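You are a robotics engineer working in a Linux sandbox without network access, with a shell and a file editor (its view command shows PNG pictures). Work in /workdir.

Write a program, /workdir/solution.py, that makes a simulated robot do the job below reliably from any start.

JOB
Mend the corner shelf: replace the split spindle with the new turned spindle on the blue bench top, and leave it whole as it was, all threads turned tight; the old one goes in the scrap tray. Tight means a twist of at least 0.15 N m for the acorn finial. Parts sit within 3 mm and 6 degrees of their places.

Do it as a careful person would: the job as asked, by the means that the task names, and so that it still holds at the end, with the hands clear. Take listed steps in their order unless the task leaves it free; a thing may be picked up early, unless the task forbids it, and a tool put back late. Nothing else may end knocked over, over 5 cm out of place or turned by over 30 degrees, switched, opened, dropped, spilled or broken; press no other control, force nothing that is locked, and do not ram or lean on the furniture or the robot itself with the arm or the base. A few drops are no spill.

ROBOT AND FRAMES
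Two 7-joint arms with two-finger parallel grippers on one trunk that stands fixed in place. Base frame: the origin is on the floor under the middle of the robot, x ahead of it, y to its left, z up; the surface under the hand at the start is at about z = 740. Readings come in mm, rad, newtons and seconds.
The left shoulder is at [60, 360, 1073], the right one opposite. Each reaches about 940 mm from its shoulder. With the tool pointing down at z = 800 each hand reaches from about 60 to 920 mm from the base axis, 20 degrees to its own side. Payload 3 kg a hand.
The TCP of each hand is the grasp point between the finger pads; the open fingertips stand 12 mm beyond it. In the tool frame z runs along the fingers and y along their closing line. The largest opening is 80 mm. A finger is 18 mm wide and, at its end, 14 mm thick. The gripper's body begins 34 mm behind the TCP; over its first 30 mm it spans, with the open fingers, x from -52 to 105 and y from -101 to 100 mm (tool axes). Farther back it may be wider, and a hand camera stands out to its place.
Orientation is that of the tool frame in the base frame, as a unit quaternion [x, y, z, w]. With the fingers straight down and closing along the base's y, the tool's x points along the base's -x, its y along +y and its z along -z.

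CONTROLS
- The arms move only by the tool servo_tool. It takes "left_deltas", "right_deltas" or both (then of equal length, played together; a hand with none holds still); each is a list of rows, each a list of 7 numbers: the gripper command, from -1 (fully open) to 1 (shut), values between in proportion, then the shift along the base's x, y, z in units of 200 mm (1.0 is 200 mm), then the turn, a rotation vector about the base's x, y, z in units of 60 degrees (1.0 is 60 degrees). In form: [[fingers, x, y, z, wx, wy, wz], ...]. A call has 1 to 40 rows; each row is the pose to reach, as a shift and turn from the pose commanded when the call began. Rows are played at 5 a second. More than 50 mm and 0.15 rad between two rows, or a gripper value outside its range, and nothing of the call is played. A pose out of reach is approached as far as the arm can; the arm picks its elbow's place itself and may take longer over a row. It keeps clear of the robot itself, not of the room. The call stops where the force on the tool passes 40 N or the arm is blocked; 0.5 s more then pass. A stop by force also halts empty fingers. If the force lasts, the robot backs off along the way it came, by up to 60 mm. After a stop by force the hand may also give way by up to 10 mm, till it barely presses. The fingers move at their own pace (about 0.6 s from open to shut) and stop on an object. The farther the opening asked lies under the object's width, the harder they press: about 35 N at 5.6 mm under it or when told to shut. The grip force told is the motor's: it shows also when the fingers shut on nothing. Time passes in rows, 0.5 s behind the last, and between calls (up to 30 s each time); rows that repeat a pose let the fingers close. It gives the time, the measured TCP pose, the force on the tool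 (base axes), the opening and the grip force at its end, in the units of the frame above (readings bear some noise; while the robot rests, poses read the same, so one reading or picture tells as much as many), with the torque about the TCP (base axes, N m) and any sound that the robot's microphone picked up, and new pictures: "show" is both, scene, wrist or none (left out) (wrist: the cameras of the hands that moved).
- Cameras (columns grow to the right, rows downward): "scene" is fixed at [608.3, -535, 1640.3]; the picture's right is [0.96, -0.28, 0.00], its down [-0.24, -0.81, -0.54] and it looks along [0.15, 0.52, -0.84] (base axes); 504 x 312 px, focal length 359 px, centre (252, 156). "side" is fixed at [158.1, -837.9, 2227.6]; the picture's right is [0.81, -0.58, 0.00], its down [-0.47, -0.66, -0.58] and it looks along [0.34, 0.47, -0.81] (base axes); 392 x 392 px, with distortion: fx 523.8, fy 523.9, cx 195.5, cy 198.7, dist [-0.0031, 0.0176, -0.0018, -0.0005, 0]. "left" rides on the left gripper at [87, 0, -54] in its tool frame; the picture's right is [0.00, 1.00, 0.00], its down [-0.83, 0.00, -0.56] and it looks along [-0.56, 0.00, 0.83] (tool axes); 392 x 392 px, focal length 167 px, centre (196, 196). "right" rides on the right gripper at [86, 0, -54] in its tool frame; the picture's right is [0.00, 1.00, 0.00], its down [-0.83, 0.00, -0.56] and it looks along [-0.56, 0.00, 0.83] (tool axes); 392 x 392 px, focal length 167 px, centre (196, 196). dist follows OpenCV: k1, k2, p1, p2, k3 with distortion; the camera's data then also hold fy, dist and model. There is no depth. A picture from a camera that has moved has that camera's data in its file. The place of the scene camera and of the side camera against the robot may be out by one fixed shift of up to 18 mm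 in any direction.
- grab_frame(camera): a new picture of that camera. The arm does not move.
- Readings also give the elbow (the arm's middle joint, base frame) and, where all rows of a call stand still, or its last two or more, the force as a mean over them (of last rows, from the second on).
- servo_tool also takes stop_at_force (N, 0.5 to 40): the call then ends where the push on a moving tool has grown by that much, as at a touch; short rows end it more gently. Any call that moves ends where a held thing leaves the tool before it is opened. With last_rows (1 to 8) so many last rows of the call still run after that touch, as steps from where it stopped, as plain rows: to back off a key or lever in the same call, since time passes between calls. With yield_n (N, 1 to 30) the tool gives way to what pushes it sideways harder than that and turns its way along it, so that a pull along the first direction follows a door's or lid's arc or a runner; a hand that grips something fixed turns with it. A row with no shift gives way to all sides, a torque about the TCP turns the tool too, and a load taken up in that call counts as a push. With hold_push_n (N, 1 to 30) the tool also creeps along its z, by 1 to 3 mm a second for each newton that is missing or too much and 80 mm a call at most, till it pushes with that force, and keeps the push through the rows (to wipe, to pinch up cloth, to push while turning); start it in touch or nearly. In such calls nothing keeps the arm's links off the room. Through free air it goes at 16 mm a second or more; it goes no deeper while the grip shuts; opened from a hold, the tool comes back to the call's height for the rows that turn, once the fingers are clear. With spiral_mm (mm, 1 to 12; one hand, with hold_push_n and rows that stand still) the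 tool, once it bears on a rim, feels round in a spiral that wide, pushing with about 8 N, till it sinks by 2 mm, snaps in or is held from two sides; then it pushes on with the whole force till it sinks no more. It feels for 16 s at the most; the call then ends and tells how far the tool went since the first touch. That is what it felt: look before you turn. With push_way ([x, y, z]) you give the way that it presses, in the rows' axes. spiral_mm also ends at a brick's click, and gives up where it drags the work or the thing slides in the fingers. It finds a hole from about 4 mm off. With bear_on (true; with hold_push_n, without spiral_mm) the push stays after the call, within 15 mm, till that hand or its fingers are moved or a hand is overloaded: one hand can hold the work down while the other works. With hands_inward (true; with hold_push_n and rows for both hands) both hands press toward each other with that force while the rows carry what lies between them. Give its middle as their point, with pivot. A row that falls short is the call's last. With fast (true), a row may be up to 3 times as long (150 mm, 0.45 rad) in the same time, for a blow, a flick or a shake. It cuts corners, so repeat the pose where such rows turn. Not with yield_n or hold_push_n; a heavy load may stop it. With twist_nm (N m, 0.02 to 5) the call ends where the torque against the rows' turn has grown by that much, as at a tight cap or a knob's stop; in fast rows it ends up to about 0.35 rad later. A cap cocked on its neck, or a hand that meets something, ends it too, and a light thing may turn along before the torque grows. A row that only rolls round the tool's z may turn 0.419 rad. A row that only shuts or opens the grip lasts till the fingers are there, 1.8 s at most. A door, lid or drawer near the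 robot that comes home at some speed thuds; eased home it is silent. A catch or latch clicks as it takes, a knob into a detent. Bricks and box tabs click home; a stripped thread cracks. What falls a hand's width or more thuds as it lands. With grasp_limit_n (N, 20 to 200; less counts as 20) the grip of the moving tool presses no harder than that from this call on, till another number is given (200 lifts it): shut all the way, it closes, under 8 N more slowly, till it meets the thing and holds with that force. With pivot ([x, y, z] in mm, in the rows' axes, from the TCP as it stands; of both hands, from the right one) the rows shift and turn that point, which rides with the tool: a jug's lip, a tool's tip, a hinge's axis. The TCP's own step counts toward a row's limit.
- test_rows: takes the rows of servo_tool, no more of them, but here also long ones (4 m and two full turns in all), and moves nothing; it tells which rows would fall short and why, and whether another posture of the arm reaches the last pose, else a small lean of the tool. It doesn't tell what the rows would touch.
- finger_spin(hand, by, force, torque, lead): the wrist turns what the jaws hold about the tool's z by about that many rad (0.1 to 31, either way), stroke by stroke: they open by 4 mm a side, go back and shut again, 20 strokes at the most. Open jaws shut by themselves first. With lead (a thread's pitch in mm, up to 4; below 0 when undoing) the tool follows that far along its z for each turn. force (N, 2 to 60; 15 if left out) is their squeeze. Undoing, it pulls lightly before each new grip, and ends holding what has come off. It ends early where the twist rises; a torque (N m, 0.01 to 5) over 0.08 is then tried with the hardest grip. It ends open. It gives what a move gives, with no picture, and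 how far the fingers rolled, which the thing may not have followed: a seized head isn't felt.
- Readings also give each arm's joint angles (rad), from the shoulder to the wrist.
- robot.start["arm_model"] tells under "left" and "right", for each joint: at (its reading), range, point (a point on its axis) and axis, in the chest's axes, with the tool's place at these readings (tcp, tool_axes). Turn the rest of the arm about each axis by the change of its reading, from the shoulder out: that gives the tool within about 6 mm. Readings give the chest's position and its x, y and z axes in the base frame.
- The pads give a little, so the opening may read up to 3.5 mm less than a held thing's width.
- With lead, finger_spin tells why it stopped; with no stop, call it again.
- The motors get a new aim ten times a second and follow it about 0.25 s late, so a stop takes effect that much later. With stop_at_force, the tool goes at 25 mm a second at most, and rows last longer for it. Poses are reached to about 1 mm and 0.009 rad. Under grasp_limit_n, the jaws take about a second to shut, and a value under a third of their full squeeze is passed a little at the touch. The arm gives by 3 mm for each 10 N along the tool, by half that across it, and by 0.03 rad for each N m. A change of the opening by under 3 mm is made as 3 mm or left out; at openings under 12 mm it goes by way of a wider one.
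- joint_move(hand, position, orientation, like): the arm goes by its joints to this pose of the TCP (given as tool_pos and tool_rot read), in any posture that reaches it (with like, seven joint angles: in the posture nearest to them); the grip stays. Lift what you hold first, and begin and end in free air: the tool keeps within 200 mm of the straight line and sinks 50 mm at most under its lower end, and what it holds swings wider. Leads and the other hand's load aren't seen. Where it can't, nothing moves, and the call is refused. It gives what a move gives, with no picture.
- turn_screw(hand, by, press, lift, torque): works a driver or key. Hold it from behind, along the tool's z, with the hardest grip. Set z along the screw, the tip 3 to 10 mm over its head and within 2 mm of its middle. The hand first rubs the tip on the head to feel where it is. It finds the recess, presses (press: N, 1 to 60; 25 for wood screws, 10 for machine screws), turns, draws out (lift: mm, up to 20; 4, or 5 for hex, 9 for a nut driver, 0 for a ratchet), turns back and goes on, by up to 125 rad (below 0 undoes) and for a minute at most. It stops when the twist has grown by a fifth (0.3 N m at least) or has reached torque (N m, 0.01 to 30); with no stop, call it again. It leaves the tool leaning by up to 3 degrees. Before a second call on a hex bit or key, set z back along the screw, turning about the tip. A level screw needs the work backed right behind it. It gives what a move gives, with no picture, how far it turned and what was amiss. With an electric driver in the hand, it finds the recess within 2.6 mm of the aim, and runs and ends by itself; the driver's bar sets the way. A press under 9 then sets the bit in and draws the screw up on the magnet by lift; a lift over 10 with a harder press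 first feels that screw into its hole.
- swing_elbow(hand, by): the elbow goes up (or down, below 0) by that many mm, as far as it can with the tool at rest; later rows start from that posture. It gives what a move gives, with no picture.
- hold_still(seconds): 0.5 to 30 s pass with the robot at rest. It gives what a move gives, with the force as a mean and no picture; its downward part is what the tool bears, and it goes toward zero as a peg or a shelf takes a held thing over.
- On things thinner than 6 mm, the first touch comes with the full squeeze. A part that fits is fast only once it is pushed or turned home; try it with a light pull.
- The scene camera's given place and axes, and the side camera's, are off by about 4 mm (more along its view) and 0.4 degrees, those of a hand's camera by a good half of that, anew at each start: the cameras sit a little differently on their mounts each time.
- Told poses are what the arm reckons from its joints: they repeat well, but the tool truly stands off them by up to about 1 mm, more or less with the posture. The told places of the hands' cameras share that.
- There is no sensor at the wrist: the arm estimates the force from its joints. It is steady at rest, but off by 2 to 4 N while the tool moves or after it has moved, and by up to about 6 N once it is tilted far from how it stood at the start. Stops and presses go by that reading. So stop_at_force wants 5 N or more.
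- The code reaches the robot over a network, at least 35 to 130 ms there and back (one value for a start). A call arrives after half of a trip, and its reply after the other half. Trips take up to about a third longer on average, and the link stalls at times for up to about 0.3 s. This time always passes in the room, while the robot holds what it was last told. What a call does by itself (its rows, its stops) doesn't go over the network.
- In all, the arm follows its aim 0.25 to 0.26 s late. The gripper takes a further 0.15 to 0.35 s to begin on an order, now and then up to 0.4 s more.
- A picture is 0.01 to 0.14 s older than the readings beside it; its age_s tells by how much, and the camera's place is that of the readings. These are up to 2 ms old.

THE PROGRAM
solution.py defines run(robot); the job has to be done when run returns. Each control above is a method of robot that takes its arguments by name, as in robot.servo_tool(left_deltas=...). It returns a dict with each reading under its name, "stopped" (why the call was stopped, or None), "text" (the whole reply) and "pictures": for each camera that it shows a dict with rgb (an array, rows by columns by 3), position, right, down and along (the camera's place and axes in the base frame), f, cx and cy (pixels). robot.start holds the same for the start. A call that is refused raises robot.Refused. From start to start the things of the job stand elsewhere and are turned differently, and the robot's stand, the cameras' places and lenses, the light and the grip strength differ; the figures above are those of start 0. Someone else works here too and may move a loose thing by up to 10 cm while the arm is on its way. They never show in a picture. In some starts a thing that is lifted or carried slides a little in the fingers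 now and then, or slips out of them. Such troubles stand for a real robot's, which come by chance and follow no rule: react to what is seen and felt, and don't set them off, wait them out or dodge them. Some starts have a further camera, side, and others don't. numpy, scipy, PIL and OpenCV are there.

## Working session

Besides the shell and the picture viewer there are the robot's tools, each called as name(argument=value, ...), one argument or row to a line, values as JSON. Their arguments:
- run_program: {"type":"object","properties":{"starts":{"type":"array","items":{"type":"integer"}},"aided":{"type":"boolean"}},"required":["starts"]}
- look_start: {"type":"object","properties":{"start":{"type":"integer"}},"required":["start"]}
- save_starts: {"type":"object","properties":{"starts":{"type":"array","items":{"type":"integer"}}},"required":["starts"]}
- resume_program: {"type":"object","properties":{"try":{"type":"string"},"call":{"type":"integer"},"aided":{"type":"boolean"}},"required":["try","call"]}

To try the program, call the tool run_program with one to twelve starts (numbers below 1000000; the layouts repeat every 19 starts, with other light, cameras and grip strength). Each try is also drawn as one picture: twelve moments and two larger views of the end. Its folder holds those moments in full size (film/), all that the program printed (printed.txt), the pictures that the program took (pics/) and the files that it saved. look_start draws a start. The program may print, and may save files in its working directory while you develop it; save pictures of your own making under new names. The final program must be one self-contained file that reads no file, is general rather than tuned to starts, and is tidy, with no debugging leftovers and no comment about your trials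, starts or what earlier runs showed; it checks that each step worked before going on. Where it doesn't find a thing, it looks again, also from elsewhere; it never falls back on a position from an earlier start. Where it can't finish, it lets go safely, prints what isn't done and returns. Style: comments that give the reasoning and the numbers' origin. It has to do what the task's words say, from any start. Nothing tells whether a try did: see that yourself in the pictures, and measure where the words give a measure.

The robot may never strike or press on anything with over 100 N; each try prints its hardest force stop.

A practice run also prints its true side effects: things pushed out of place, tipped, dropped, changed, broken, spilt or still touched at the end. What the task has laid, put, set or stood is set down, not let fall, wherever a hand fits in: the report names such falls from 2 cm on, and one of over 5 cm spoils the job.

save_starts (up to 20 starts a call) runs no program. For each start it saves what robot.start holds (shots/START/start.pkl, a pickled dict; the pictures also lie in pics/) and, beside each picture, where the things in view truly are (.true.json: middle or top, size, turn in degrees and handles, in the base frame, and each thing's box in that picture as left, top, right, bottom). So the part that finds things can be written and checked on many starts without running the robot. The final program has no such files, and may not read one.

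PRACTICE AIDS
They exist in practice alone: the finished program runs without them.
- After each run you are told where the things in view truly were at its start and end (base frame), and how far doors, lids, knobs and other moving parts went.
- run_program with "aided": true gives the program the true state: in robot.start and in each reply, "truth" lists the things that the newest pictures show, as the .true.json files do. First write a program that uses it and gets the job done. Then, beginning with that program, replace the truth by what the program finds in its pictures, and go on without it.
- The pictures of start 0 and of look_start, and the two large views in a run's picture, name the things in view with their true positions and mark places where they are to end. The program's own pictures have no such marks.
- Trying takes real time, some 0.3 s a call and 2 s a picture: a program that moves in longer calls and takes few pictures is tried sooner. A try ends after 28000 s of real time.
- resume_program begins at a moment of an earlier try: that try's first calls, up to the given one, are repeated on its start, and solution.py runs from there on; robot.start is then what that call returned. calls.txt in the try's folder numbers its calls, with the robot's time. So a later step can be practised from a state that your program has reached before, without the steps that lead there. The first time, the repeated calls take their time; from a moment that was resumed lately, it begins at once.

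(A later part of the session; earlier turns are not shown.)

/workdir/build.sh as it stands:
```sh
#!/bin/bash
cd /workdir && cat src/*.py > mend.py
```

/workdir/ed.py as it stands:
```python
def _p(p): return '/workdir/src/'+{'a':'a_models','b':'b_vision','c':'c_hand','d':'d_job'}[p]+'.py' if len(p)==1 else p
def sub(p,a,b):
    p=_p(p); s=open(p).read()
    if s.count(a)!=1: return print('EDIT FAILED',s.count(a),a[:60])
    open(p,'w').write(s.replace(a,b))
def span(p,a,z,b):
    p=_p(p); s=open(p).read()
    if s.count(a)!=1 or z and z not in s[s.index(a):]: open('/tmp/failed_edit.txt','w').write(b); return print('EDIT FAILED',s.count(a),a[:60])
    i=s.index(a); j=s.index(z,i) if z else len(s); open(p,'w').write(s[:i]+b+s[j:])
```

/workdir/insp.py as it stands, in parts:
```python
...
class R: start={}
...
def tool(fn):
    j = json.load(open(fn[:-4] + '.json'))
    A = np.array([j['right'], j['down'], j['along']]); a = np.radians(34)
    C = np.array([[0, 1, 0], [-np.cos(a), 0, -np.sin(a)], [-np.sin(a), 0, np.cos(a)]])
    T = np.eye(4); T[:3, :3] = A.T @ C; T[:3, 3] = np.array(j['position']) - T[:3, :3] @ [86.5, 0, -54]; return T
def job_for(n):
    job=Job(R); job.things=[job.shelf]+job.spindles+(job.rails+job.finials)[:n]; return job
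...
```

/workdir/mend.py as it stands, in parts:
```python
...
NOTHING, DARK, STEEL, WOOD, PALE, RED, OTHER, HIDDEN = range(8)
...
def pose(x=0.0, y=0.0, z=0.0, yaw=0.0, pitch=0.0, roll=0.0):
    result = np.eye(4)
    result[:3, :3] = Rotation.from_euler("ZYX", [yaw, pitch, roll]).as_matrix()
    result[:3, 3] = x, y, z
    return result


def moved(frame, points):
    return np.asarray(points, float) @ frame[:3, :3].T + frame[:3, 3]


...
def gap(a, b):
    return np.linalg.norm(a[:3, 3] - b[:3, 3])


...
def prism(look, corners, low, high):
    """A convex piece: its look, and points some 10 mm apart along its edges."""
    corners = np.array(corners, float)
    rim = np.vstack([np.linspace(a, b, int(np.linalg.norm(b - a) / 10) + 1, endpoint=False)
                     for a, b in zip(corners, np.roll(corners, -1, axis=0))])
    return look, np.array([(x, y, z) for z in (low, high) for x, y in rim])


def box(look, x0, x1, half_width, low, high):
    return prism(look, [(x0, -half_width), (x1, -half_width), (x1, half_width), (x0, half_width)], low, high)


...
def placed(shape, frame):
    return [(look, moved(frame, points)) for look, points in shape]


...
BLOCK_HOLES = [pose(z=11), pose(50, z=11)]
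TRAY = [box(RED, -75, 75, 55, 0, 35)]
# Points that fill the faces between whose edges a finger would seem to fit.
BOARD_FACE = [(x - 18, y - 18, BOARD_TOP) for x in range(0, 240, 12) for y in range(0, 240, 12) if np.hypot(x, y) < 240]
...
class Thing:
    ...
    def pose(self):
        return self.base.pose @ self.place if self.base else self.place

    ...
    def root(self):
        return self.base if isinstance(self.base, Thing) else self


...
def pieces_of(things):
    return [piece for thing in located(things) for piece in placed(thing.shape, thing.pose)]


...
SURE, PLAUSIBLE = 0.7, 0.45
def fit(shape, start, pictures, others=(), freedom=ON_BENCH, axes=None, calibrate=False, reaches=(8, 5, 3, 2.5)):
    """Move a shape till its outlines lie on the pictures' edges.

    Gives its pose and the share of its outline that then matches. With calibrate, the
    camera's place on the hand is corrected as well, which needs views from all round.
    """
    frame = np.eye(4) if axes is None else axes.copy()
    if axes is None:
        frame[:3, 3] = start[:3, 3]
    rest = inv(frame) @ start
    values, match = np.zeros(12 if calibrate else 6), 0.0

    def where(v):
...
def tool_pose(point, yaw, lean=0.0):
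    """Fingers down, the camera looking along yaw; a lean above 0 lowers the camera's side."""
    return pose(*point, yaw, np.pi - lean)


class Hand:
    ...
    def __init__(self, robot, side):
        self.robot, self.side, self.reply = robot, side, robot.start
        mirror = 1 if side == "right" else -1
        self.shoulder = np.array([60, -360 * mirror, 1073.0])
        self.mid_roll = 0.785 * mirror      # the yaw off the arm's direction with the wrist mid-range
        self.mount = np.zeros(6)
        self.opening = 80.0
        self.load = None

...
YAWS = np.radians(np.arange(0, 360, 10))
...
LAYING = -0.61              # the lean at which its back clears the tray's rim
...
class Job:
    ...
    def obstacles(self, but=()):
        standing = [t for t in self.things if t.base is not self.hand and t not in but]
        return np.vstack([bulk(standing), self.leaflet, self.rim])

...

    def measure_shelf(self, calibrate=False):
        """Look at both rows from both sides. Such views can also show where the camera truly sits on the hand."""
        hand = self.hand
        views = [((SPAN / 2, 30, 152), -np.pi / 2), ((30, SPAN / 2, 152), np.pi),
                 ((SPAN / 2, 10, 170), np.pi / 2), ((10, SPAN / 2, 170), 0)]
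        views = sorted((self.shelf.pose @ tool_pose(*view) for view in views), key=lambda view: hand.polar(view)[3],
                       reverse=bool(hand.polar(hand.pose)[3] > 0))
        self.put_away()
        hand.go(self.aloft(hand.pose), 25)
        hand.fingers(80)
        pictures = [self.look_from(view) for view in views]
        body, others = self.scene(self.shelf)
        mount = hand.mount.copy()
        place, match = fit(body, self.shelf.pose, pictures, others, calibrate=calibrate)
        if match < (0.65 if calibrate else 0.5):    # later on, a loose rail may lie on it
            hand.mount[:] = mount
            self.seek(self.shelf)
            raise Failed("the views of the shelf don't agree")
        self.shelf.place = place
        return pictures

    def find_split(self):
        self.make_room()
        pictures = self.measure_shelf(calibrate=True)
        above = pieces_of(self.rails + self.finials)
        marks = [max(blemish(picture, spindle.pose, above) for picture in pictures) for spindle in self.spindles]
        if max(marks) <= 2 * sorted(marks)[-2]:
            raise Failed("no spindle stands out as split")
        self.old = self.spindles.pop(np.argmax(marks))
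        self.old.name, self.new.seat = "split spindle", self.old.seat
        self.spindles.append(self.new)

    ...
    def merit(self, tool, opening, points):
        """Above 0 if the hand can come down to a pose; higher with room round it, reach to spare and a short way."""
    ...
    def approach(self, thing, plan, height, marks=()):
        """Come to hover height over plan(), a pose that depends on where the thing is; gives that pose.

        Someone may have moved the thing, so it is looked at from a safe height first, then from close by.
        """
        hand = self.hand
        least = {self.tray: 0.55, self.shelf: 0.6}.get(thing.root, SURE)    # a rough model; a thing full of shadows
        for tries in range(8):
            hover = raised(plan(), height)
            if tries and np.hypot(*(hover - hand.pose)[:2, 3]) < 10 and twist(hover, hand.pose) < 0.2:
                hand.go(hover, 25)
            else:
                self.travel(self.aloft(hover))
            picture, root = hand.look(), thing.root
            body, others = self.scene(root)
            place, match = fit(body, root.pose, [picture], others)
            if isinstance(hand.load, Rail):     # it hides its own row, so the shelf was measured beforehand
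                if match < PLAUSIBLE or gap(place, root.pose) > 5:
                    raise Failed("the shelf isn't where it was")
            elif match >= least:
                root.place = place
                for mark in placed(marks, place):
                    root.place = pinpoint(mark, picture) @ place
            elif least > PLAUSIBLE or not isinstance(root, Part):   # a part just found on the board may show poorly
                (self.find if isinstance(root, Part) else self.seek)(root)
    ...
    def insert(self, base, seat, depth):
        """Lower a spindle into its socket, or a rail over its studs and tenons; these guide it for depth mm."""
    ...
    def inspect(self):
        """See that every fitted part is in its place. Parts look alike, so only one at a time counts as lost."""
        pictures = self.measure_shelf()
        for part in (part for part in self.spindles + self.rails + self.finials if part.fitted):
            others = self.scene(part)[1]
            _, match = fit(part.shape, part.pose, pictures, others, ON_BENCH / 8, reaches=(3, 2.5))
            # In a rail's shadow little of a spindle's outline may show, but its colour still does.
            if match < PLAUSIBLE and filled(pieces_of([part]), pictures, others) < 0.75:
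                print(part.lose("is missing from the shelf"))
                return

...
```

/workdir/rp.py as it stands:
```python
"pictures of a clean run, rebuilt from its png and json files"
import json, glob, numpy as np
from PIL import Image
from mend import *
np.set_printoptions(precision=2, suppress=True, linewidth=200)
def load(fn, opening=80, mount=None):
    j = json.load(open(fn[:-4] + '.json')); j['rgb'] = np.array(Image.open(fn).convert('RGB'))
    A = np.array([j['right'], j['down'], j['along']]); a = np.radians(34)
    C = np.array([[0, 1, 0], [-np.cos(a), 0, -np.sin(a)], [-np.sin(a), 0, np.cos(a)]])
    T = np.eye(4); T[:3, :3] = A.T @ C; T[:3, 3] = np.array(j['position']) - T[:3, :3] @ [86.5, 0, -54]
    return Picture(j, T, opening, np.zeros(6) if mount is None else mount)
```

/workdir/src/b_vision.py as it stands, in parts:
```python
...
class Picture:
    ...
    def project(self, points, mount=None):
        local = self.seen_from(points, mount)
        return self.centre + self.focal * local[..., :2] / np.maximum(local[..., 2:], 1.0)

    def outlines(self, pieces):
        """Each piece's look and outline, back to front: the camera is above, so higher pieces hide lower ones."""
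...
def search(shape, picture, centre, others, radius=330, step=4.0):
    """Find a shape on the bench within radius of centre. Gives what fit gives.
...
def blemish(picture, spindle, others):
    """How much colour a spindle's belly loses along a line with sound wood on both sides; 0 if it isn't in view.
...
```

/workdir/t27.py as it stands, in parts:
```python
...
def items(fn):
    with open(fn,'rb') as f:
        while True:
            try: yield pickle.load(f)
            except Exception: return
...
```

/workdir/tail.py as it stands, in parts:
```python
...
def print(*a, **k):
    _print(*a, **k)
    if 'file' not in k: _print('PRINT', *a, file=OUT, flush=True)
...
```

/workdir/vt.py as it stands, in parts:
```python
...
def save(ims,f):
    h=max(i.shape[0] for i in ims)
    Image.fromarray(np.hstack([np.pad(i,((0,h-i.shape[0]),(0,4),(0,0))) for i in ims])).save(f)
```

```bash
cd /workdir; cat > /tmp/e4.py <<'E'
import sys; sys.path.insert(0,'/workdir')
from ed import sub
sub('c','''        self.mount = np.zeros(6)
''','''        self.mount, self.calibrated = np.zeros(6), False
''')
sub('d','''    def measure_shelf(self, calibrate=False):
        """Look at both rows from both sides. Such views can also show where the camera truly sits on the hand."""
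''','''    def measure_shelf(self):
        """Look at both rows from both sides. The first such views also show where the camera truly sits on the hand."""
''')
sub('d','''        place, match = fit(body, self.shelf.pose, pictures, others, calibrate=calibrate)
        if match < (0.65 if calibrate else 0.5):    # later on, a loose rail may lie on it
''','''        place, match = fit(body, self.shelf.pose, pictures, others, calibrate=not hand.calibrated)
        if match < (0.5 if hand.calibrated else 0.65):      # later on, a loose rail may lie on it
''')
sub('d','''        self.shelf.place = place
        return pictures
''','''        self.shelf.place, hand.calibrated = place, True
        return pictures
''')
sub('d','self.measure_shelf(calibrate=True)','self.measure_shelf()')
sub('d','''            place, match = fit(body, root.pose, [picture], others)
''','''            place, match = fit(body, root.pose, [picture], others, calibrate=not hand.calibrated)
''')
sub('b','''camera's place on the hand is corrected as well, which needs views from all round.''','''camera's place on the hand is corrected as well: roughly by one view, finely by views from all round.''')
E
python /tmp/e4.py; ./build.sh; awk 'length>120' mend.py
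cat > audit.py <<'E'
import glob,re,sys,numpy as np,collections
np.set_printoptions(precision=2,suppress=True,linewidth=200)
D=collections.defaultdict(list)
fs=[f for p in sys.argv[1:] for f in sorted(glob.glob(f'runs/{p}*/out.txt'))]
for f in fs:
    load=None;step='';hurt=False;seen={}
    for l in open(f):
        if l.startswith('STEP'): step=re.sub('first |corner |third |upper |lower ','',l.split(': ')[1].strip()); hurt=False
        if l.startswith(('PRINT','FORCED')): hurt=True
        m=re.match(r'\s+inhand@(\d+) .*?(\w+) \[',l)
        if m: load=(m[1],m[2])
        m=re.match(r'\s+(fit|search)@(\d+) (held)? ?(\w+) ([\d.]+) \[(.*?)\]',l)
        if m and not hurt:
            v=[float(x) for x in m[6].split()]
            key=(step[:28],m[1],m[3] or '',m[4],load[1] if load and load[0]==m[2] else '', 'z' if not m[3] and m[4]=='shelf' and abs(v[2]-740)>1e-3 else '')
            if m[4]=='acorn' and not m[3] and v[2]>830: key=key[:5]+('seated',)
            k=(key,m[2])
            if k not in seen or float(m[5])>seen[k][0]: seen[k]=(float(m[5]),v[2],f[5:-8])
    for (key,_),x in seen.items(): D[key].append(x)
print(len(fs))
for k,v in sorted(D.items()):
    a=np.array([x[:2] for x in v]); print(*k,len(v),np.percentile(a[:,0],[0,2,10,50]),'z',np.percentile(a[:,1],[0,100]) if k[5] else '',min(v)[2])
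E
python audit.py 03 04 05 06
```

```text
37
find the shelf, the new spin search  block   64 [0.72 0.75 0.82 0.93] z  062_start504
find the shelf, the new spin search  shelf   56 [0.77 0.77 0.8  0.94] z  037_start218
find the shelf, the new spin search  tray   78 [0.38 0.4  0.47 0.66] z  037_start254
fit the finial fit  acorn   187 [0.   0.46 0.91 0.98] z  049_start304
fit the finial fit  acorn  seated 79 [0.51 0.66 0.78 0.89] z [837.33 840.62] 036_start215
fit the finial fit  block   1 [1. 1. 1. 1.] z  062_start500
fit the finial fit  shelf   6 [0.89 0.89 0.9  0.92] z  054_start409
fit the finial fit  shelf finial  115 [0.69 0.73 0.76 0.94] z  037_start211
fit the finial fit  tray   1 [0.71 0.71 0.71 0.71] z  049_start304
fit the finial fit held acorn finial  201 [0.69 0.76 0.84 0.93] z  049_start304
fit the finial search  shelf finial  2 [0.86 0.86 0.87 0.92] z  037_start211
fit the new spindle fit  block   62 [0.85 0.86 0.93 0.98] z  037_start218
fit the new spindle fit  shelf spindle  48 [0.77 0.77 0.82 0.89] z  036_start215
fit the new spindle fit held spindle spindle  73 [0.47 0.5  0.6  0.88] z  051_start313
fit the rail fit  acorn   3 [0.91 0.91 0.92 0.96] z  036_start215
fit the rail fit  block   2 [0.45 0.46 0.49 0.65] z  036_start249
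fit the rail fit  rail   140 [0.47 0.61 0.81 0.99] z  036_start215
fit the rail fit  shelf   60 [0.77 0.81 0.92 0.95] z  036_start215
fit the rail fit  shelf rail  88 [0.84 0.9  0.93 0.99] z  036_start215
fit the rail fit  spindle   32 [0.89 0.89 0.91 0.94] z  051_start304
fit the rail fit held rail rail  146 [0.58 0.67 0.74 0.86] z  036_start215
fit the spindle fit  shelf   3 [0.89 0.89 0.89 0.91] z  049_start313
fit the spindle fit  shelf finial z 3 [0.94 0.94 0.94 0.94] z [737.7 740.7] 049_start313
fit the spindle fit held acorn finial  5 [0.84 0.84 0.85 0.88] z  049_start313
gauge fit  shelf   20 [0.83 0.83 0.85 0.94] z  054_start403
leave the shelf where it sto fit  shelf   22 [0.83 0.84 0.9  0.97] z  036_start249
look the shelf over fit  acorn  seated 28 [0.86 0.89 0.94 0.96] z [838. 838.] 036_start215
look the shelf over fit  rail   28 [0.64 0.68 0.76 0.82] z  036_start215
look the shelf over fit  shelf   29 [0.75 0.83 0.93 0.95] z  036_start215
look the shelf over fit  spindle   29 [0.65 0.68 0.83 0.93] z  036_start215
put down what the hand holds fit held acorn finial  1 [0.8 0.8 0.8 0.8] z  059_start507
put the split spindle in the fit  acorn   1 [0.97 0.97 0.97 0.97] z  050_start313
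put the split spindle in the fit  block   2 [0.73 0.73 0.74 0.79] z  050_start313
put the split spindle in the fit  rail   4 [0.78 0.79 0.81 0.88] z  050_start313
put the split spindle in the fit  shelf   65 [0.1  0.76 0.8  0.9 ] z  049_start313
put the split spindle in the fit  shelf spindle z 25 [0.74 0.76 0.81 0.88] z [736.51 740.51] 049_start241
put the split spindle in the fit  spindle   1 [0.42 0.42 0.42 0.42] z  050_start313
put the split spindle in the fit  tray   3 [0.55 0.55 0.56 0.59] z  050_start313
put the split spindle in the fit  tray spindle  51 [0.65 0.66 0.68 0.77] z  037_start211
put the split spindle in the fit held spindle spindle  76 [0.54 0.58 0.72 0.83] z  037_start211
put the split spindle in the search  shelf   1 [0.96 0.96 0.96 0.96] z  049_start313
room fit  shelf   2 [0.97 0.97 0.97 0.97] z  054_start416
take off the finial fit  acorn   2 [0.95 0.95 0.95 0.97] z  050_start313
take off the finial fit  shelf   94 [0.76 0.8  0.85 0.93] z  036_start215
take off the finial fit  shelf finial  2 [0.81 0.81 0.83 0.89] z  037_start241
take off the finial fit  shelf finial z 85 [0.77 0.79 0.86 0.98] z [731.99 743.54] 051_start317
take off the finial fit held acorn finial  174 [0.76 0.78 0.82 0.92] z  062_start502
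take off the rail fit  shelf   62 [0.78 0.85 0.88 0.96] z  037_start254
take off the rail fit  shelf rail z 50 [0.81 0.84 0.92 0.99] z [738.15 741.54] 036_start215
take off the rail fit held rail rail  99 [0.64 0.66 0.74 0.9 ] z  037_start241
tell which spindle is split fit  shelf   57 [0.5  0.57 0.64 0.95] z  037_start218
tell which spindle is split search  shelf   3 [0.78 0.78 0.8  0.87] z  037_start218
trial fit  acorn   2 [0.99 0.99 0.99 0.99] z  030_start10
trial fit  block   4 [0.88 0.88 0.89 0.95] z  030_start10
trial fit  rail   7 [0.47 0.5  0.64 0.88] z  030_start10
trial fit  shelf   29 [0.81 0.83 0.87 0.92] z  030_start10
trial fit  shelf rail  16 [0.74 0.74 0.74 0.78] z  030_start10
trial fit  shelf rail z 7 [0.8  0.8  0.81 0.84] z [737.24 740.74] 030_start10
trial fit  shelf spindle  14 [0.88 0.88 0.89 0.92] z  031_start42
trial fit  shelf spindle z 6 [0.91 0.91 0.92 0.93] z [739.19 740.49] 031_start42
trial fit held rail rail  27 [0.67 0.71 0.75 0.8 ] z  030_start10
trial fit held spindle spindle  21 [0.64 0.68 0.73 0.86] z  031_start42
```

```bash
cd /workdir; cat > /tmp/aud2.py <<'E'
import sys; sys.path.insert(0,'/workdir')
from insp import *
res=pickle.load(open('/tmp/insp.pkl','rb'))
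def ev(item):
    run,out=item
    fs,mount,m,n,W=out[0]
    pics=[load(f,80,mount) for f in fs]; job=job_for(5); job.shelf.place=W
    above=pieces_of(job.rails+job.finials)
    marks=sorted(max(blemish(p,s.pose,above) for p in pics) for s in job.spindles)
    return run,marks[-1],marks[-2],mount[:3].round(1)
with Pool(2) as p: rows=p.map(ev,res.items())
for r in sorted(rows,key=lambda r:r[1]/r[2])[:6]: print(r[0],round(r[1],3),round(r[2],3),round(r[1]/r[2],1))
print(np.percentile([r[1]/r[2] for r in rows],[10,50]), np.abs([r[3] for r in rows]).max(0), np.std([r[3] for r in rows],0))
E
OMP_NUM_THREADS=1 python -u /tmp/aud2.py
```

```text
runs/052_start405 0.204 0.034 6.1
runs/053_start31337 0.211 0.033 6.4
runs/052_start409 0.209 0.031 6.7
runs/063_start610 0.12 0.017 7.0
runs/058_start500 0.176 0.025 7.1
runs/063_start604 0.257 0.035 7.3
[ 7.2 11.4] [3.5 2.5 6.3] [1.5  1.01 2.64]
```

```bash
cd /workdir; cat > /tmp/aud3.py <<'E'
import sys; sys.path.insert(0,'/workdir')
from insp import *
def one(run):
    fs=sorted(glob.glob(run+'/pics/*_right.png'),key=lambda f:int(os.path.basename(f).split('_')[0]))[1:20]; Ts=[tool(f) for f in fs]
    k=next(i for i,T in enumerate(Ts) if T[2,3]<950); out=[]
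    for f,T in list(zip(fs,Ts))[:k]:
        spot=moved(T,(87-0.55*454,0,400))[:2]
        if spot[1]<-20: continue
        W,m=search(TRAY,load(f),spot,[],radius=150)
        if W is not None and np.linalg.norm(W[:2,3]-spot)<80: out.append((round(float(m),2),f,W))
    return run,k,out
runs=[r for p in ('052','053','058','063','064') for r in sorted(glob.glob(f'runs/{p}_*'))]
with Pool(2) as p: res=p.map(one,runs)
pickle.dump(res,open('/tmp/tray.pkl','wb'))
print(sorted((max([o[0] for o in out],default=0),run[-3:],k) for run,k,out in res))
E
OMP_NUM_THREADS=1 python -u /tmp/aud3.py
```

```text
[(0.47, '403', 7), (0.47, '603', 8), (0.47, '607', 11), (0.48, '400', 6), (0.48, '503', 6), (0.48, '606', 7), (0.49, '001', 8), (0.49, '509', 8), (0.49, '616', 8), (0.5, '016', 6), (0.5, '415', 7), (0.5, '505', 6), (0.5, '600', 6), (0.5, '601', 6), (0.5, '617', 6), (0.5, '700', 7), (0.51, '402', 8), (0.51, '413', 8), (0.51, '611', 8), (0.52, '414', 8), (0.53, '021', 7), (0.53, '609', 6), (0.53, '610', 7), (0.53, '613', 7), (0.55, '604', 8), (0.55, '612', 7), (0.56, '506', 7), (0.56, '602', 7), (0.57, '416', 7), (0.57, '502', 8), (0.58, '406', 7), (0.58, '408', 10), (0.59, '410', 6), (0.59, '702', 6), (0.6, '418', 7), (0.6, '605', 7), (0.64, '507', 8), (0.67, '401', 7), (0.67, '411', 6), (0.69, '404', 6), (0.7, '500', 6), (0.72, '615', 15), (0.73, '457', 8), (0.75, '501', 7), (0.76, '412', 7), (0.76, '618', 7), (0.77, '337', 6), (0.77, '608', 7), (0.77, '608', 7), (0.77, '703', 15), (0.81, '417', 7), (0.83, '614', 6), (0.84, '407', 8), (0.85, '701', 7), (0.86, '508', 8), (0.87, '405', 6), (0.89, '504', 7), (0.93, '409', 7)]
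```

```bash
cd /workdir; cat > /tmp/aud4.py <<'E'
import sys; sys.path.insert(0,'/workdir')
from insp import *
res=pickle.load(open('/tmp/tray.pkl','rb'))
items=sorted([max(out,key=lambda o:o[0]) for _,_,out in res if out],key=lambda o:o[0])
tiles=[]
for m,f,W in items[:10:2]+items[-3:]:
    p=load(f); c=p.project(W[:3,3]).astype(int); s=5
    im=cv2.resize(p.rgb.astype(np.uint8),None,fx=s,fy=s,interpolation=cv2.INTER_CUBIC)
    for _,o in p.outlines(placed(TRAY,W)): cv2.polylines(im,[np.round((p.project(o)+0.5)*s).astype(np.int32)],True,(0,255,0),1)
    tiles.append(im[(c[1]-40)*s:(c[1]+40)*s,(c[0]-40)*s:(c[0]+40)*s])
Image.fromarray(np.vstack([np.hstack(tiles[:4]),np.hstack(tiles[4:])])).save('pics/m2.png')
E
python /tmp/aud4.py
```

```text
(no output)
```

View /workdir/pics/m2.png

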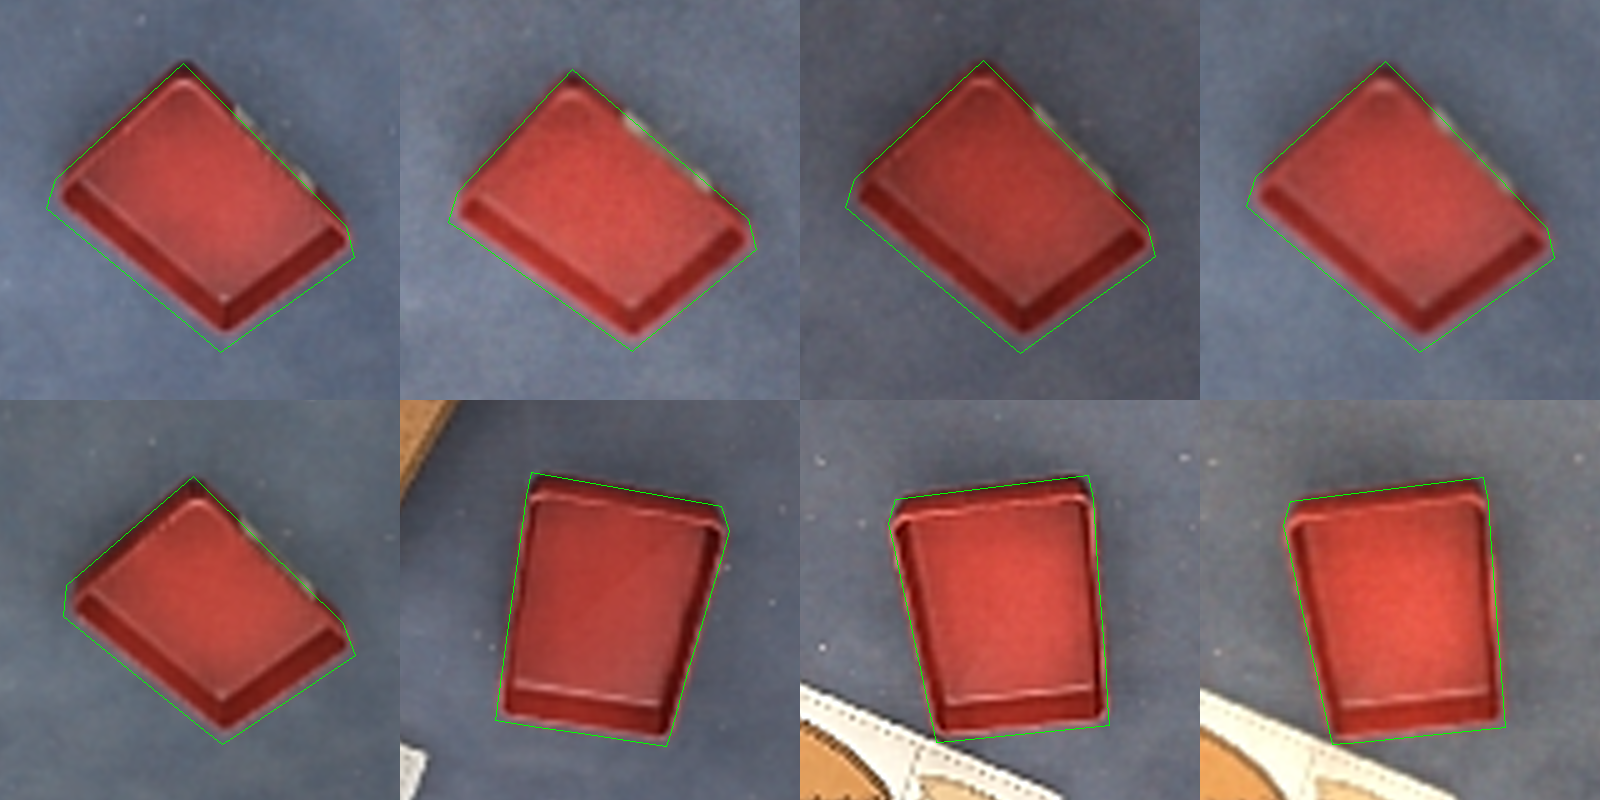

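```bash
cd /workdir; cat > /tmp/aud5.py <<'E'
import sys; sys.path.insert(0,'/workdir')
from insp import *
res=pickle.load(open('/tmp/tray.pkl','rb')); ins=pickle.load(open('/tmp/insp.pkl','rb'))
def model(top,bot,ch):
    return [(RED,np.array([(sx*(75-s-a),sy*(55-s-b),z) for z,s in ((0,bot),(35,top)) for sx in (1,-1) for sy in (1,-1) for a,b in ((0,ch),(ch,0))],float))]
G=[(t,b,c) for t in (0,1,2,3,4) for b in (0,1) for c in (0,5)]
def one(r):
    run,_,out=r; m,f,W=max(out,key=lambda o:o[0]); far=load(f); close=[]
    if ins.get(run):
        for g in glob.glob(run+'/pics/*_right.png'):
            T=tool(g)
            if T[2,2]>-0.9 and np.linalg.norm(T[:2,3]-W[:2,3])<45: close.append(load(g,14,ins[run][0][1]))
    return [fit(model(*g),W,[far])[1] for g in G],[[fit(model(*g),W,[p])[1] for g in G] for p in close[:2]]
with Pool(2) as p: o=p.map(one,res)
F=np.array([x[0] for x in o]); C=np.array([c for x in o for c in x[1]])
for i,g in enumerate(G): print(g,np.percentile(F[:,i],[0,10,50]),np.percentile(C[:,i],[0,10,50]))
E
OMP_NUM_THREADS=1 python -u /tmp/aud5.py
```

```text
(0, 0, 0) [0.47 0.48 0.57] [0.61 0.67 0.73]
(0, 0, 5) [0.48 0.51 0.65] [0.62 0.68 0.79]
(0, 1, 0) [0.43 0.51 0.72] [0.61 0.67 0.73]
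(0, 1, 5) [0.43 0.56 0.8 ] [0.62 0.68 0.79]
(1, 0, 0) [0.46 0.52 0.75] [0.67 0.74 0.86]
(1, 0, 5) [0.45 0.56 0.81] [0.65 0.74 0.89]
(1, 1, 0) [0.54 0.68 0.82] [0.67 0.74 0.86]
(1, 1, 5) [0.68 0.75 0.86] [0.65 0.74 0.89]
(2, 0, 0) [0.51 0.68 0.83] [0.69 0.79 0.88]
(2, 0, 5) [0.67 0.77 0.86] [0.72 0.82 0.9 ]
(2, 1, 0) [0.68 0.82 0.87] [0.69 0.79 0.88]
(2, 1, 5) [0.78 0.85 0.88] [0.72 0.82 0.9 ]
(3, 0, 0) [0.73 0.82 0.87] [0.64 0.66 0.72]
(3, 0, 5) [0.78 0.84 0.88] [0.65 0.68 0.71]
(3, 1, 0) [0.78 0.84 0.9 ] [0.64 0.66 0.72]
(3, 1, 5) [0.74 0.85 0.91] [0.65 0.68 0.71]
(4, 0, 0) [0.78 0.85 0.89] [0.55 0.65 0.69]
(4, 0, 5) [0.74 0.84 0.89] [0.56 0.65 0.69]
(4, 1, 0) [0.74 0.83 0.94] [0.55 0.65 0.68]
(4, 1, 5) [0.74 0.82 0.91] [0.56 0.65 0.69]
```

```bash
cd /workdir; cat > /tmp/e5.py <<'E'
import sys; sys.path.insert(0,'/workdir')
from ed import sub
sub('a','''TRAY = [box(RED, -75, 75, 55, 0, 35)]
''','''# The tray's edges are rounded and shine, so its red ends about midway through its walls.
TRAY_END = np.array([(68.3, -53.3), (73.3, -48.3), (73.3, 48.3), (68.3, 53.3)])
TRAY = [prism(RED, [*TRAY_END, *-TRAY_END], 0, 35)]
''')
sub('d','''        least = {self.tray: 0.55, self.shelf: 0.6}.get(thing.root, SURE)    # a rough model; a thing full of shadows
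''','''        least = 0.6 if thing.root in (self.tray, self.shelf) else SURE      # one shines, the other is full of shadows
''')
E
python /tmp/e5.py; ./build.sh; awk 'length>120' mend.py
sed -i 's/^G=.*/G=[(0,0,0)]; model=lambda *a: TRAY/' /tmp/aud5.py; OMP_NUM_THREADS=1 python -u /tmp/aud5.py
cat > /tmp/aud6.py <<'E'
import sys; sys.path.insert(0,'/workdir')
from insp import *
res=pickle.load(open('/tmp/tray.pkl','rb')); seen=[]
R.start=dict(right_tool_pos=[600,-100,900],right_tool_rot=[0,1,0,0])
for run,_,out in res:
    W=max(out,key=lambda o:o[0])[2]
    if any(gap(W,s)<15 for s in seen): continue
    seen.append(W); o=[]
    for shape in ([box(RED,-75,75,55,0,35)],TRAY):
        job=Job(R); job.tray.shape=shape; job.tray.place=W; job.things=[job.tray]; pts=job.obstacles()
        m=np.array([job.merit(pose(*W[:3,3],yaw)@tool_pose((x,0,33),0,LAYING),37,pts) for yaw in YAWS for x in (16,26)]); o+=[(m>0).sum(),m.argmax()]
    print(W[:2,3].round(),*o)
E
python /tmp/aud6.py; sed -i "s#'/tmp/tray.pkl'#'/tmp/tray2.pkl'#; s/^print(sorted.*/print(sorted(max([o[0] for o in out],default=0) for run,k,out in res))/" /tmp/aud3.py;  OMP_NUM_THREADS=1 python -u /tmp/aud3.py
```

```text
(0, 0, 0) [0.79 0.85 0.88] [0.81 0.84 0.9 ]
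[619. 233.] 21 34 21 34
[620. 152.] 30 31 30 31
[616. 335.] 7 51 7 51
[675. 283.] 8 51 8 51
[632.  95.] 35 62 33 62
[767. 142.] 15 40 12 40
[614. 281.] 16 40 16 40
[813.  53.] 15 43 12 43
[618. 188.] 28 32 28 32
[618. 136.] 33 32 33 32
[568. 166.] 38 34 38 34
[648. 118.] 30 30 26 32
[714. 233.] 11 42 11 40
[0.81, 0.81, 0.82, 0.85, 0.85, 0.86, 0.86, 0.86, 0.86, 0.86, 0.87, 0.87, 0.87, 0.87, 0.87, 0.87, 0.87, 0.87, 0.87, 0.87, 0.88, 0.88, 0.88, 0.88, 0.88, 0.88, 0.88, 0.89, 0.89, 0.89, 0.9, 0.9, 0.9, 0.91, 0.92, 0.93, 0.94, 0.94, 0.95, 0.95, 0.95, 0.97, 0.97, 0.97, 0.98, 0.98, 0.98, 0.99, 0.99, 0.99, 0.99, 0.99, 1.0, 1.0, 1.0, 1.0, 1.0, 1.0]
```

```bash
cd /workdir; cat >> audit.py <<'E'
for k,v in D.items():
    if k[5]=='seated' and 'fit the' in k[0]: print(np.sort([x[1]-838 for x in v])[-12:])
    if k[5]=='z': print(k[0],np.sort([x[1]-740 for x in v])[-5:])
E
python audit.py 03 04 05 06 | tail -8; grep -h -A1 "acorn 0\.[0-9]* \[.* 84[01]\.[0-9]* " runs/0[3-6]*/out.txt | grep -v held | grep "fit@" | grep -E " 84[01]\." | sort -k3 -r | head -5 | cut -c1-160
```

```text
trial fit held spindle spindle  21 [0.64 0.68 0.73 0.86] z  031_start42
trial [-2.1  -2.04  0.28  0.5   0.74]
trial [-0.64 -0.54 -0.52  0.43  0.49]
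take off the finial [0.84 0.85 0.97 1.12 3.54]
take off the rail [0.84 0.86 1.04 1.47 1.54]
put the split spindle in the [-0.02  0.01  0.06  0.23  0.51]
[1.26 1.28 1.29 1.3  1.3  1.36 1.37 1.39 1.51 1.57 1.86 2.62]
fit the spindle [-2.3  -0.01  0.7 ]
  fit@421  acorn 0.65 [ 525.45  -67.91  840.62 -176.37] err (array([-1.55, -2.91,  2.62]), 'tilt', 0.0, 0) 
  fit@421  acorn 0.65 [ 525.42  -67.94  840.66 -176.37] err (array([-1.58, -2.94,  2.66]), 'tilt', 0.0, 0) 
  fit@363  acorn 0.58 [ 777.2  -196.36  841.84  105.93] err (array([ 0.2 , -0.36,  3.84]), 'tilt', 0.0, 0) 
```

```bash
cd /workdir && ls && cat build.sh && cat ed.py && wc -l src/* && diff <(cat final_v6.py) mend.py
```

```text
__pycache__
audit.py
brief.py
build.sh
cams.py
data
dev.py
dimfit.py
dims.py
drill.py
drill2.py
drill3.py
ds.py
dv.py
ed.py
final_v1.py
final_v2.py
final_v3.py
final_v4.py
final_v5.py
final_v6.py
fv.py
gauge.py
gauge2.py
gauge3.py
gauge4.py
hv.py
insp.py
mend.py
mkdev.sh
mont.py
niplog.py
pics
rp.py
runs
seed.txt
seg.sh
sg.sh
shots
slips.py
solution.py
src
src_v1
src_v2
src_v3
src_v4
src_v5
src_v6
src_v7
start0
stress.py
stress2.py
summ.py
t1.py
t10.py
t11.py
t12.py
t13.py
t14.py
t15.py
t16.py
t17.py
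t18.py
t19.py
t2.py
t20.py
t21.py
t22.py
t23.py
t24.py
t25.py
t26.py
t27.py
t28.py
t29.py
t3.py
t30.py
t31.py
t32.py
t33.py
t4.py
t5.py
t6.py
t7.py
t8.py
t9.py
tail.py
truth.py
vd.py
vt.py
#!/bin/bash
cd /workdir && cat src/*.py > mend.py
def _p(p): return '/workdir/src/'+{'a':'a_models','b':'b_vision','c':'c_hand','d':'d_job'}[p]+'.py' if len(p)==1 else p
def sub(p,a,b):
    p=_p(p); s=open(p).read()
    if s.count(a)!=1: return print('EDIT FAILED',s.count(a),a[:60])
    open(p,'w').write(s.replace(a,b))
def span(p,a,z,b):
    p=_p(p); s=open(p).read()
    if s.count(a)!=1 or z and z not in s[s.index(a):]: open('/tmp/failed_edit.txt','w').write(b); return print('EDIT FAILED',s.count(a),a[:60])
    i=s.index(a); j=s.index(z,i) if z else len(s); open(p,'w').write(s[:i]+b+s[j:])
  212 src/a_models.py
  358 src/b_vision.py
  233 src/c_hand.py
  812 src/d_job.py
 1615 total
138c138,140
< TRAY = [box(RED, -75, 75, 55, 0, 35)]
---
> # The tray's edges are rounded and shine, so its red ends about midway through its walls.
> TRAY_END = np.array([(68.3, -53.3), (73.3, -48.3), (73.3, 48.3), (68.3, 53.3)])
> TRAY = [prism(RED, [*TRAY_END, *-TRAY_END], 0, 35)]
376c378
<     camera's place on the hand is corrected as well, which needs views from all round.
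---
>     camera's place on the hand is corrected as well: roughly by one view, finely by views from all round.
588c590
<         self.mount = np.zeros(6)
---
>         self.mount, self.calibrated = np.zeros(6), False
1014,1015c1016,1017
<     def measure_shelf(self, calibrate=False):
<         """Look at both rows from both sides. Such views can also show where the camera truly sits on the hand."""
---
>     def measure_shelf(self):
>         """Look at both rows from both sides. The first such views also show where the camera truly sits on the hand."""
1027,1028c1029,1030
<         place, match = fit(body, self.shelf.pose, pictures, others, calibrate=calibrate)
<         if match < (0.65 if calibrate else 0.5):    # later on, a loose rail may lie on it
---
>         place, match = fit(body, self.shelf.pose, pictures, others, calibrate=not hand.calibrated)
>         if match < (0.5 if hand.calibrated else 0.65):      # later on, a loose rail may lie on it
1032c1034
<         self.shelf.place = place
---
>         self.shelf.place, hand.calibrated = place, True
1037c1039
<         pictures = self.measure_shelf(calibrate=True)
---
>         pictures = self.measure_shelf()
1137c1139
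<         least = {self.tray: 0.55, self.shelf: 0.6}.get(thing.root, SURE)    # a rough model; a thing full of shadows
---
>         least = 0.6 if thing.root in (self.tray, self.shelf) else SURE      # one shines, the other is full of shadows
1146c1148
<             place, match = fit(body, root.pose, [picture], others)
---
>             place, match = fit(body, root.pose, [picture], others, calibrate=not hand.calibrated)
```

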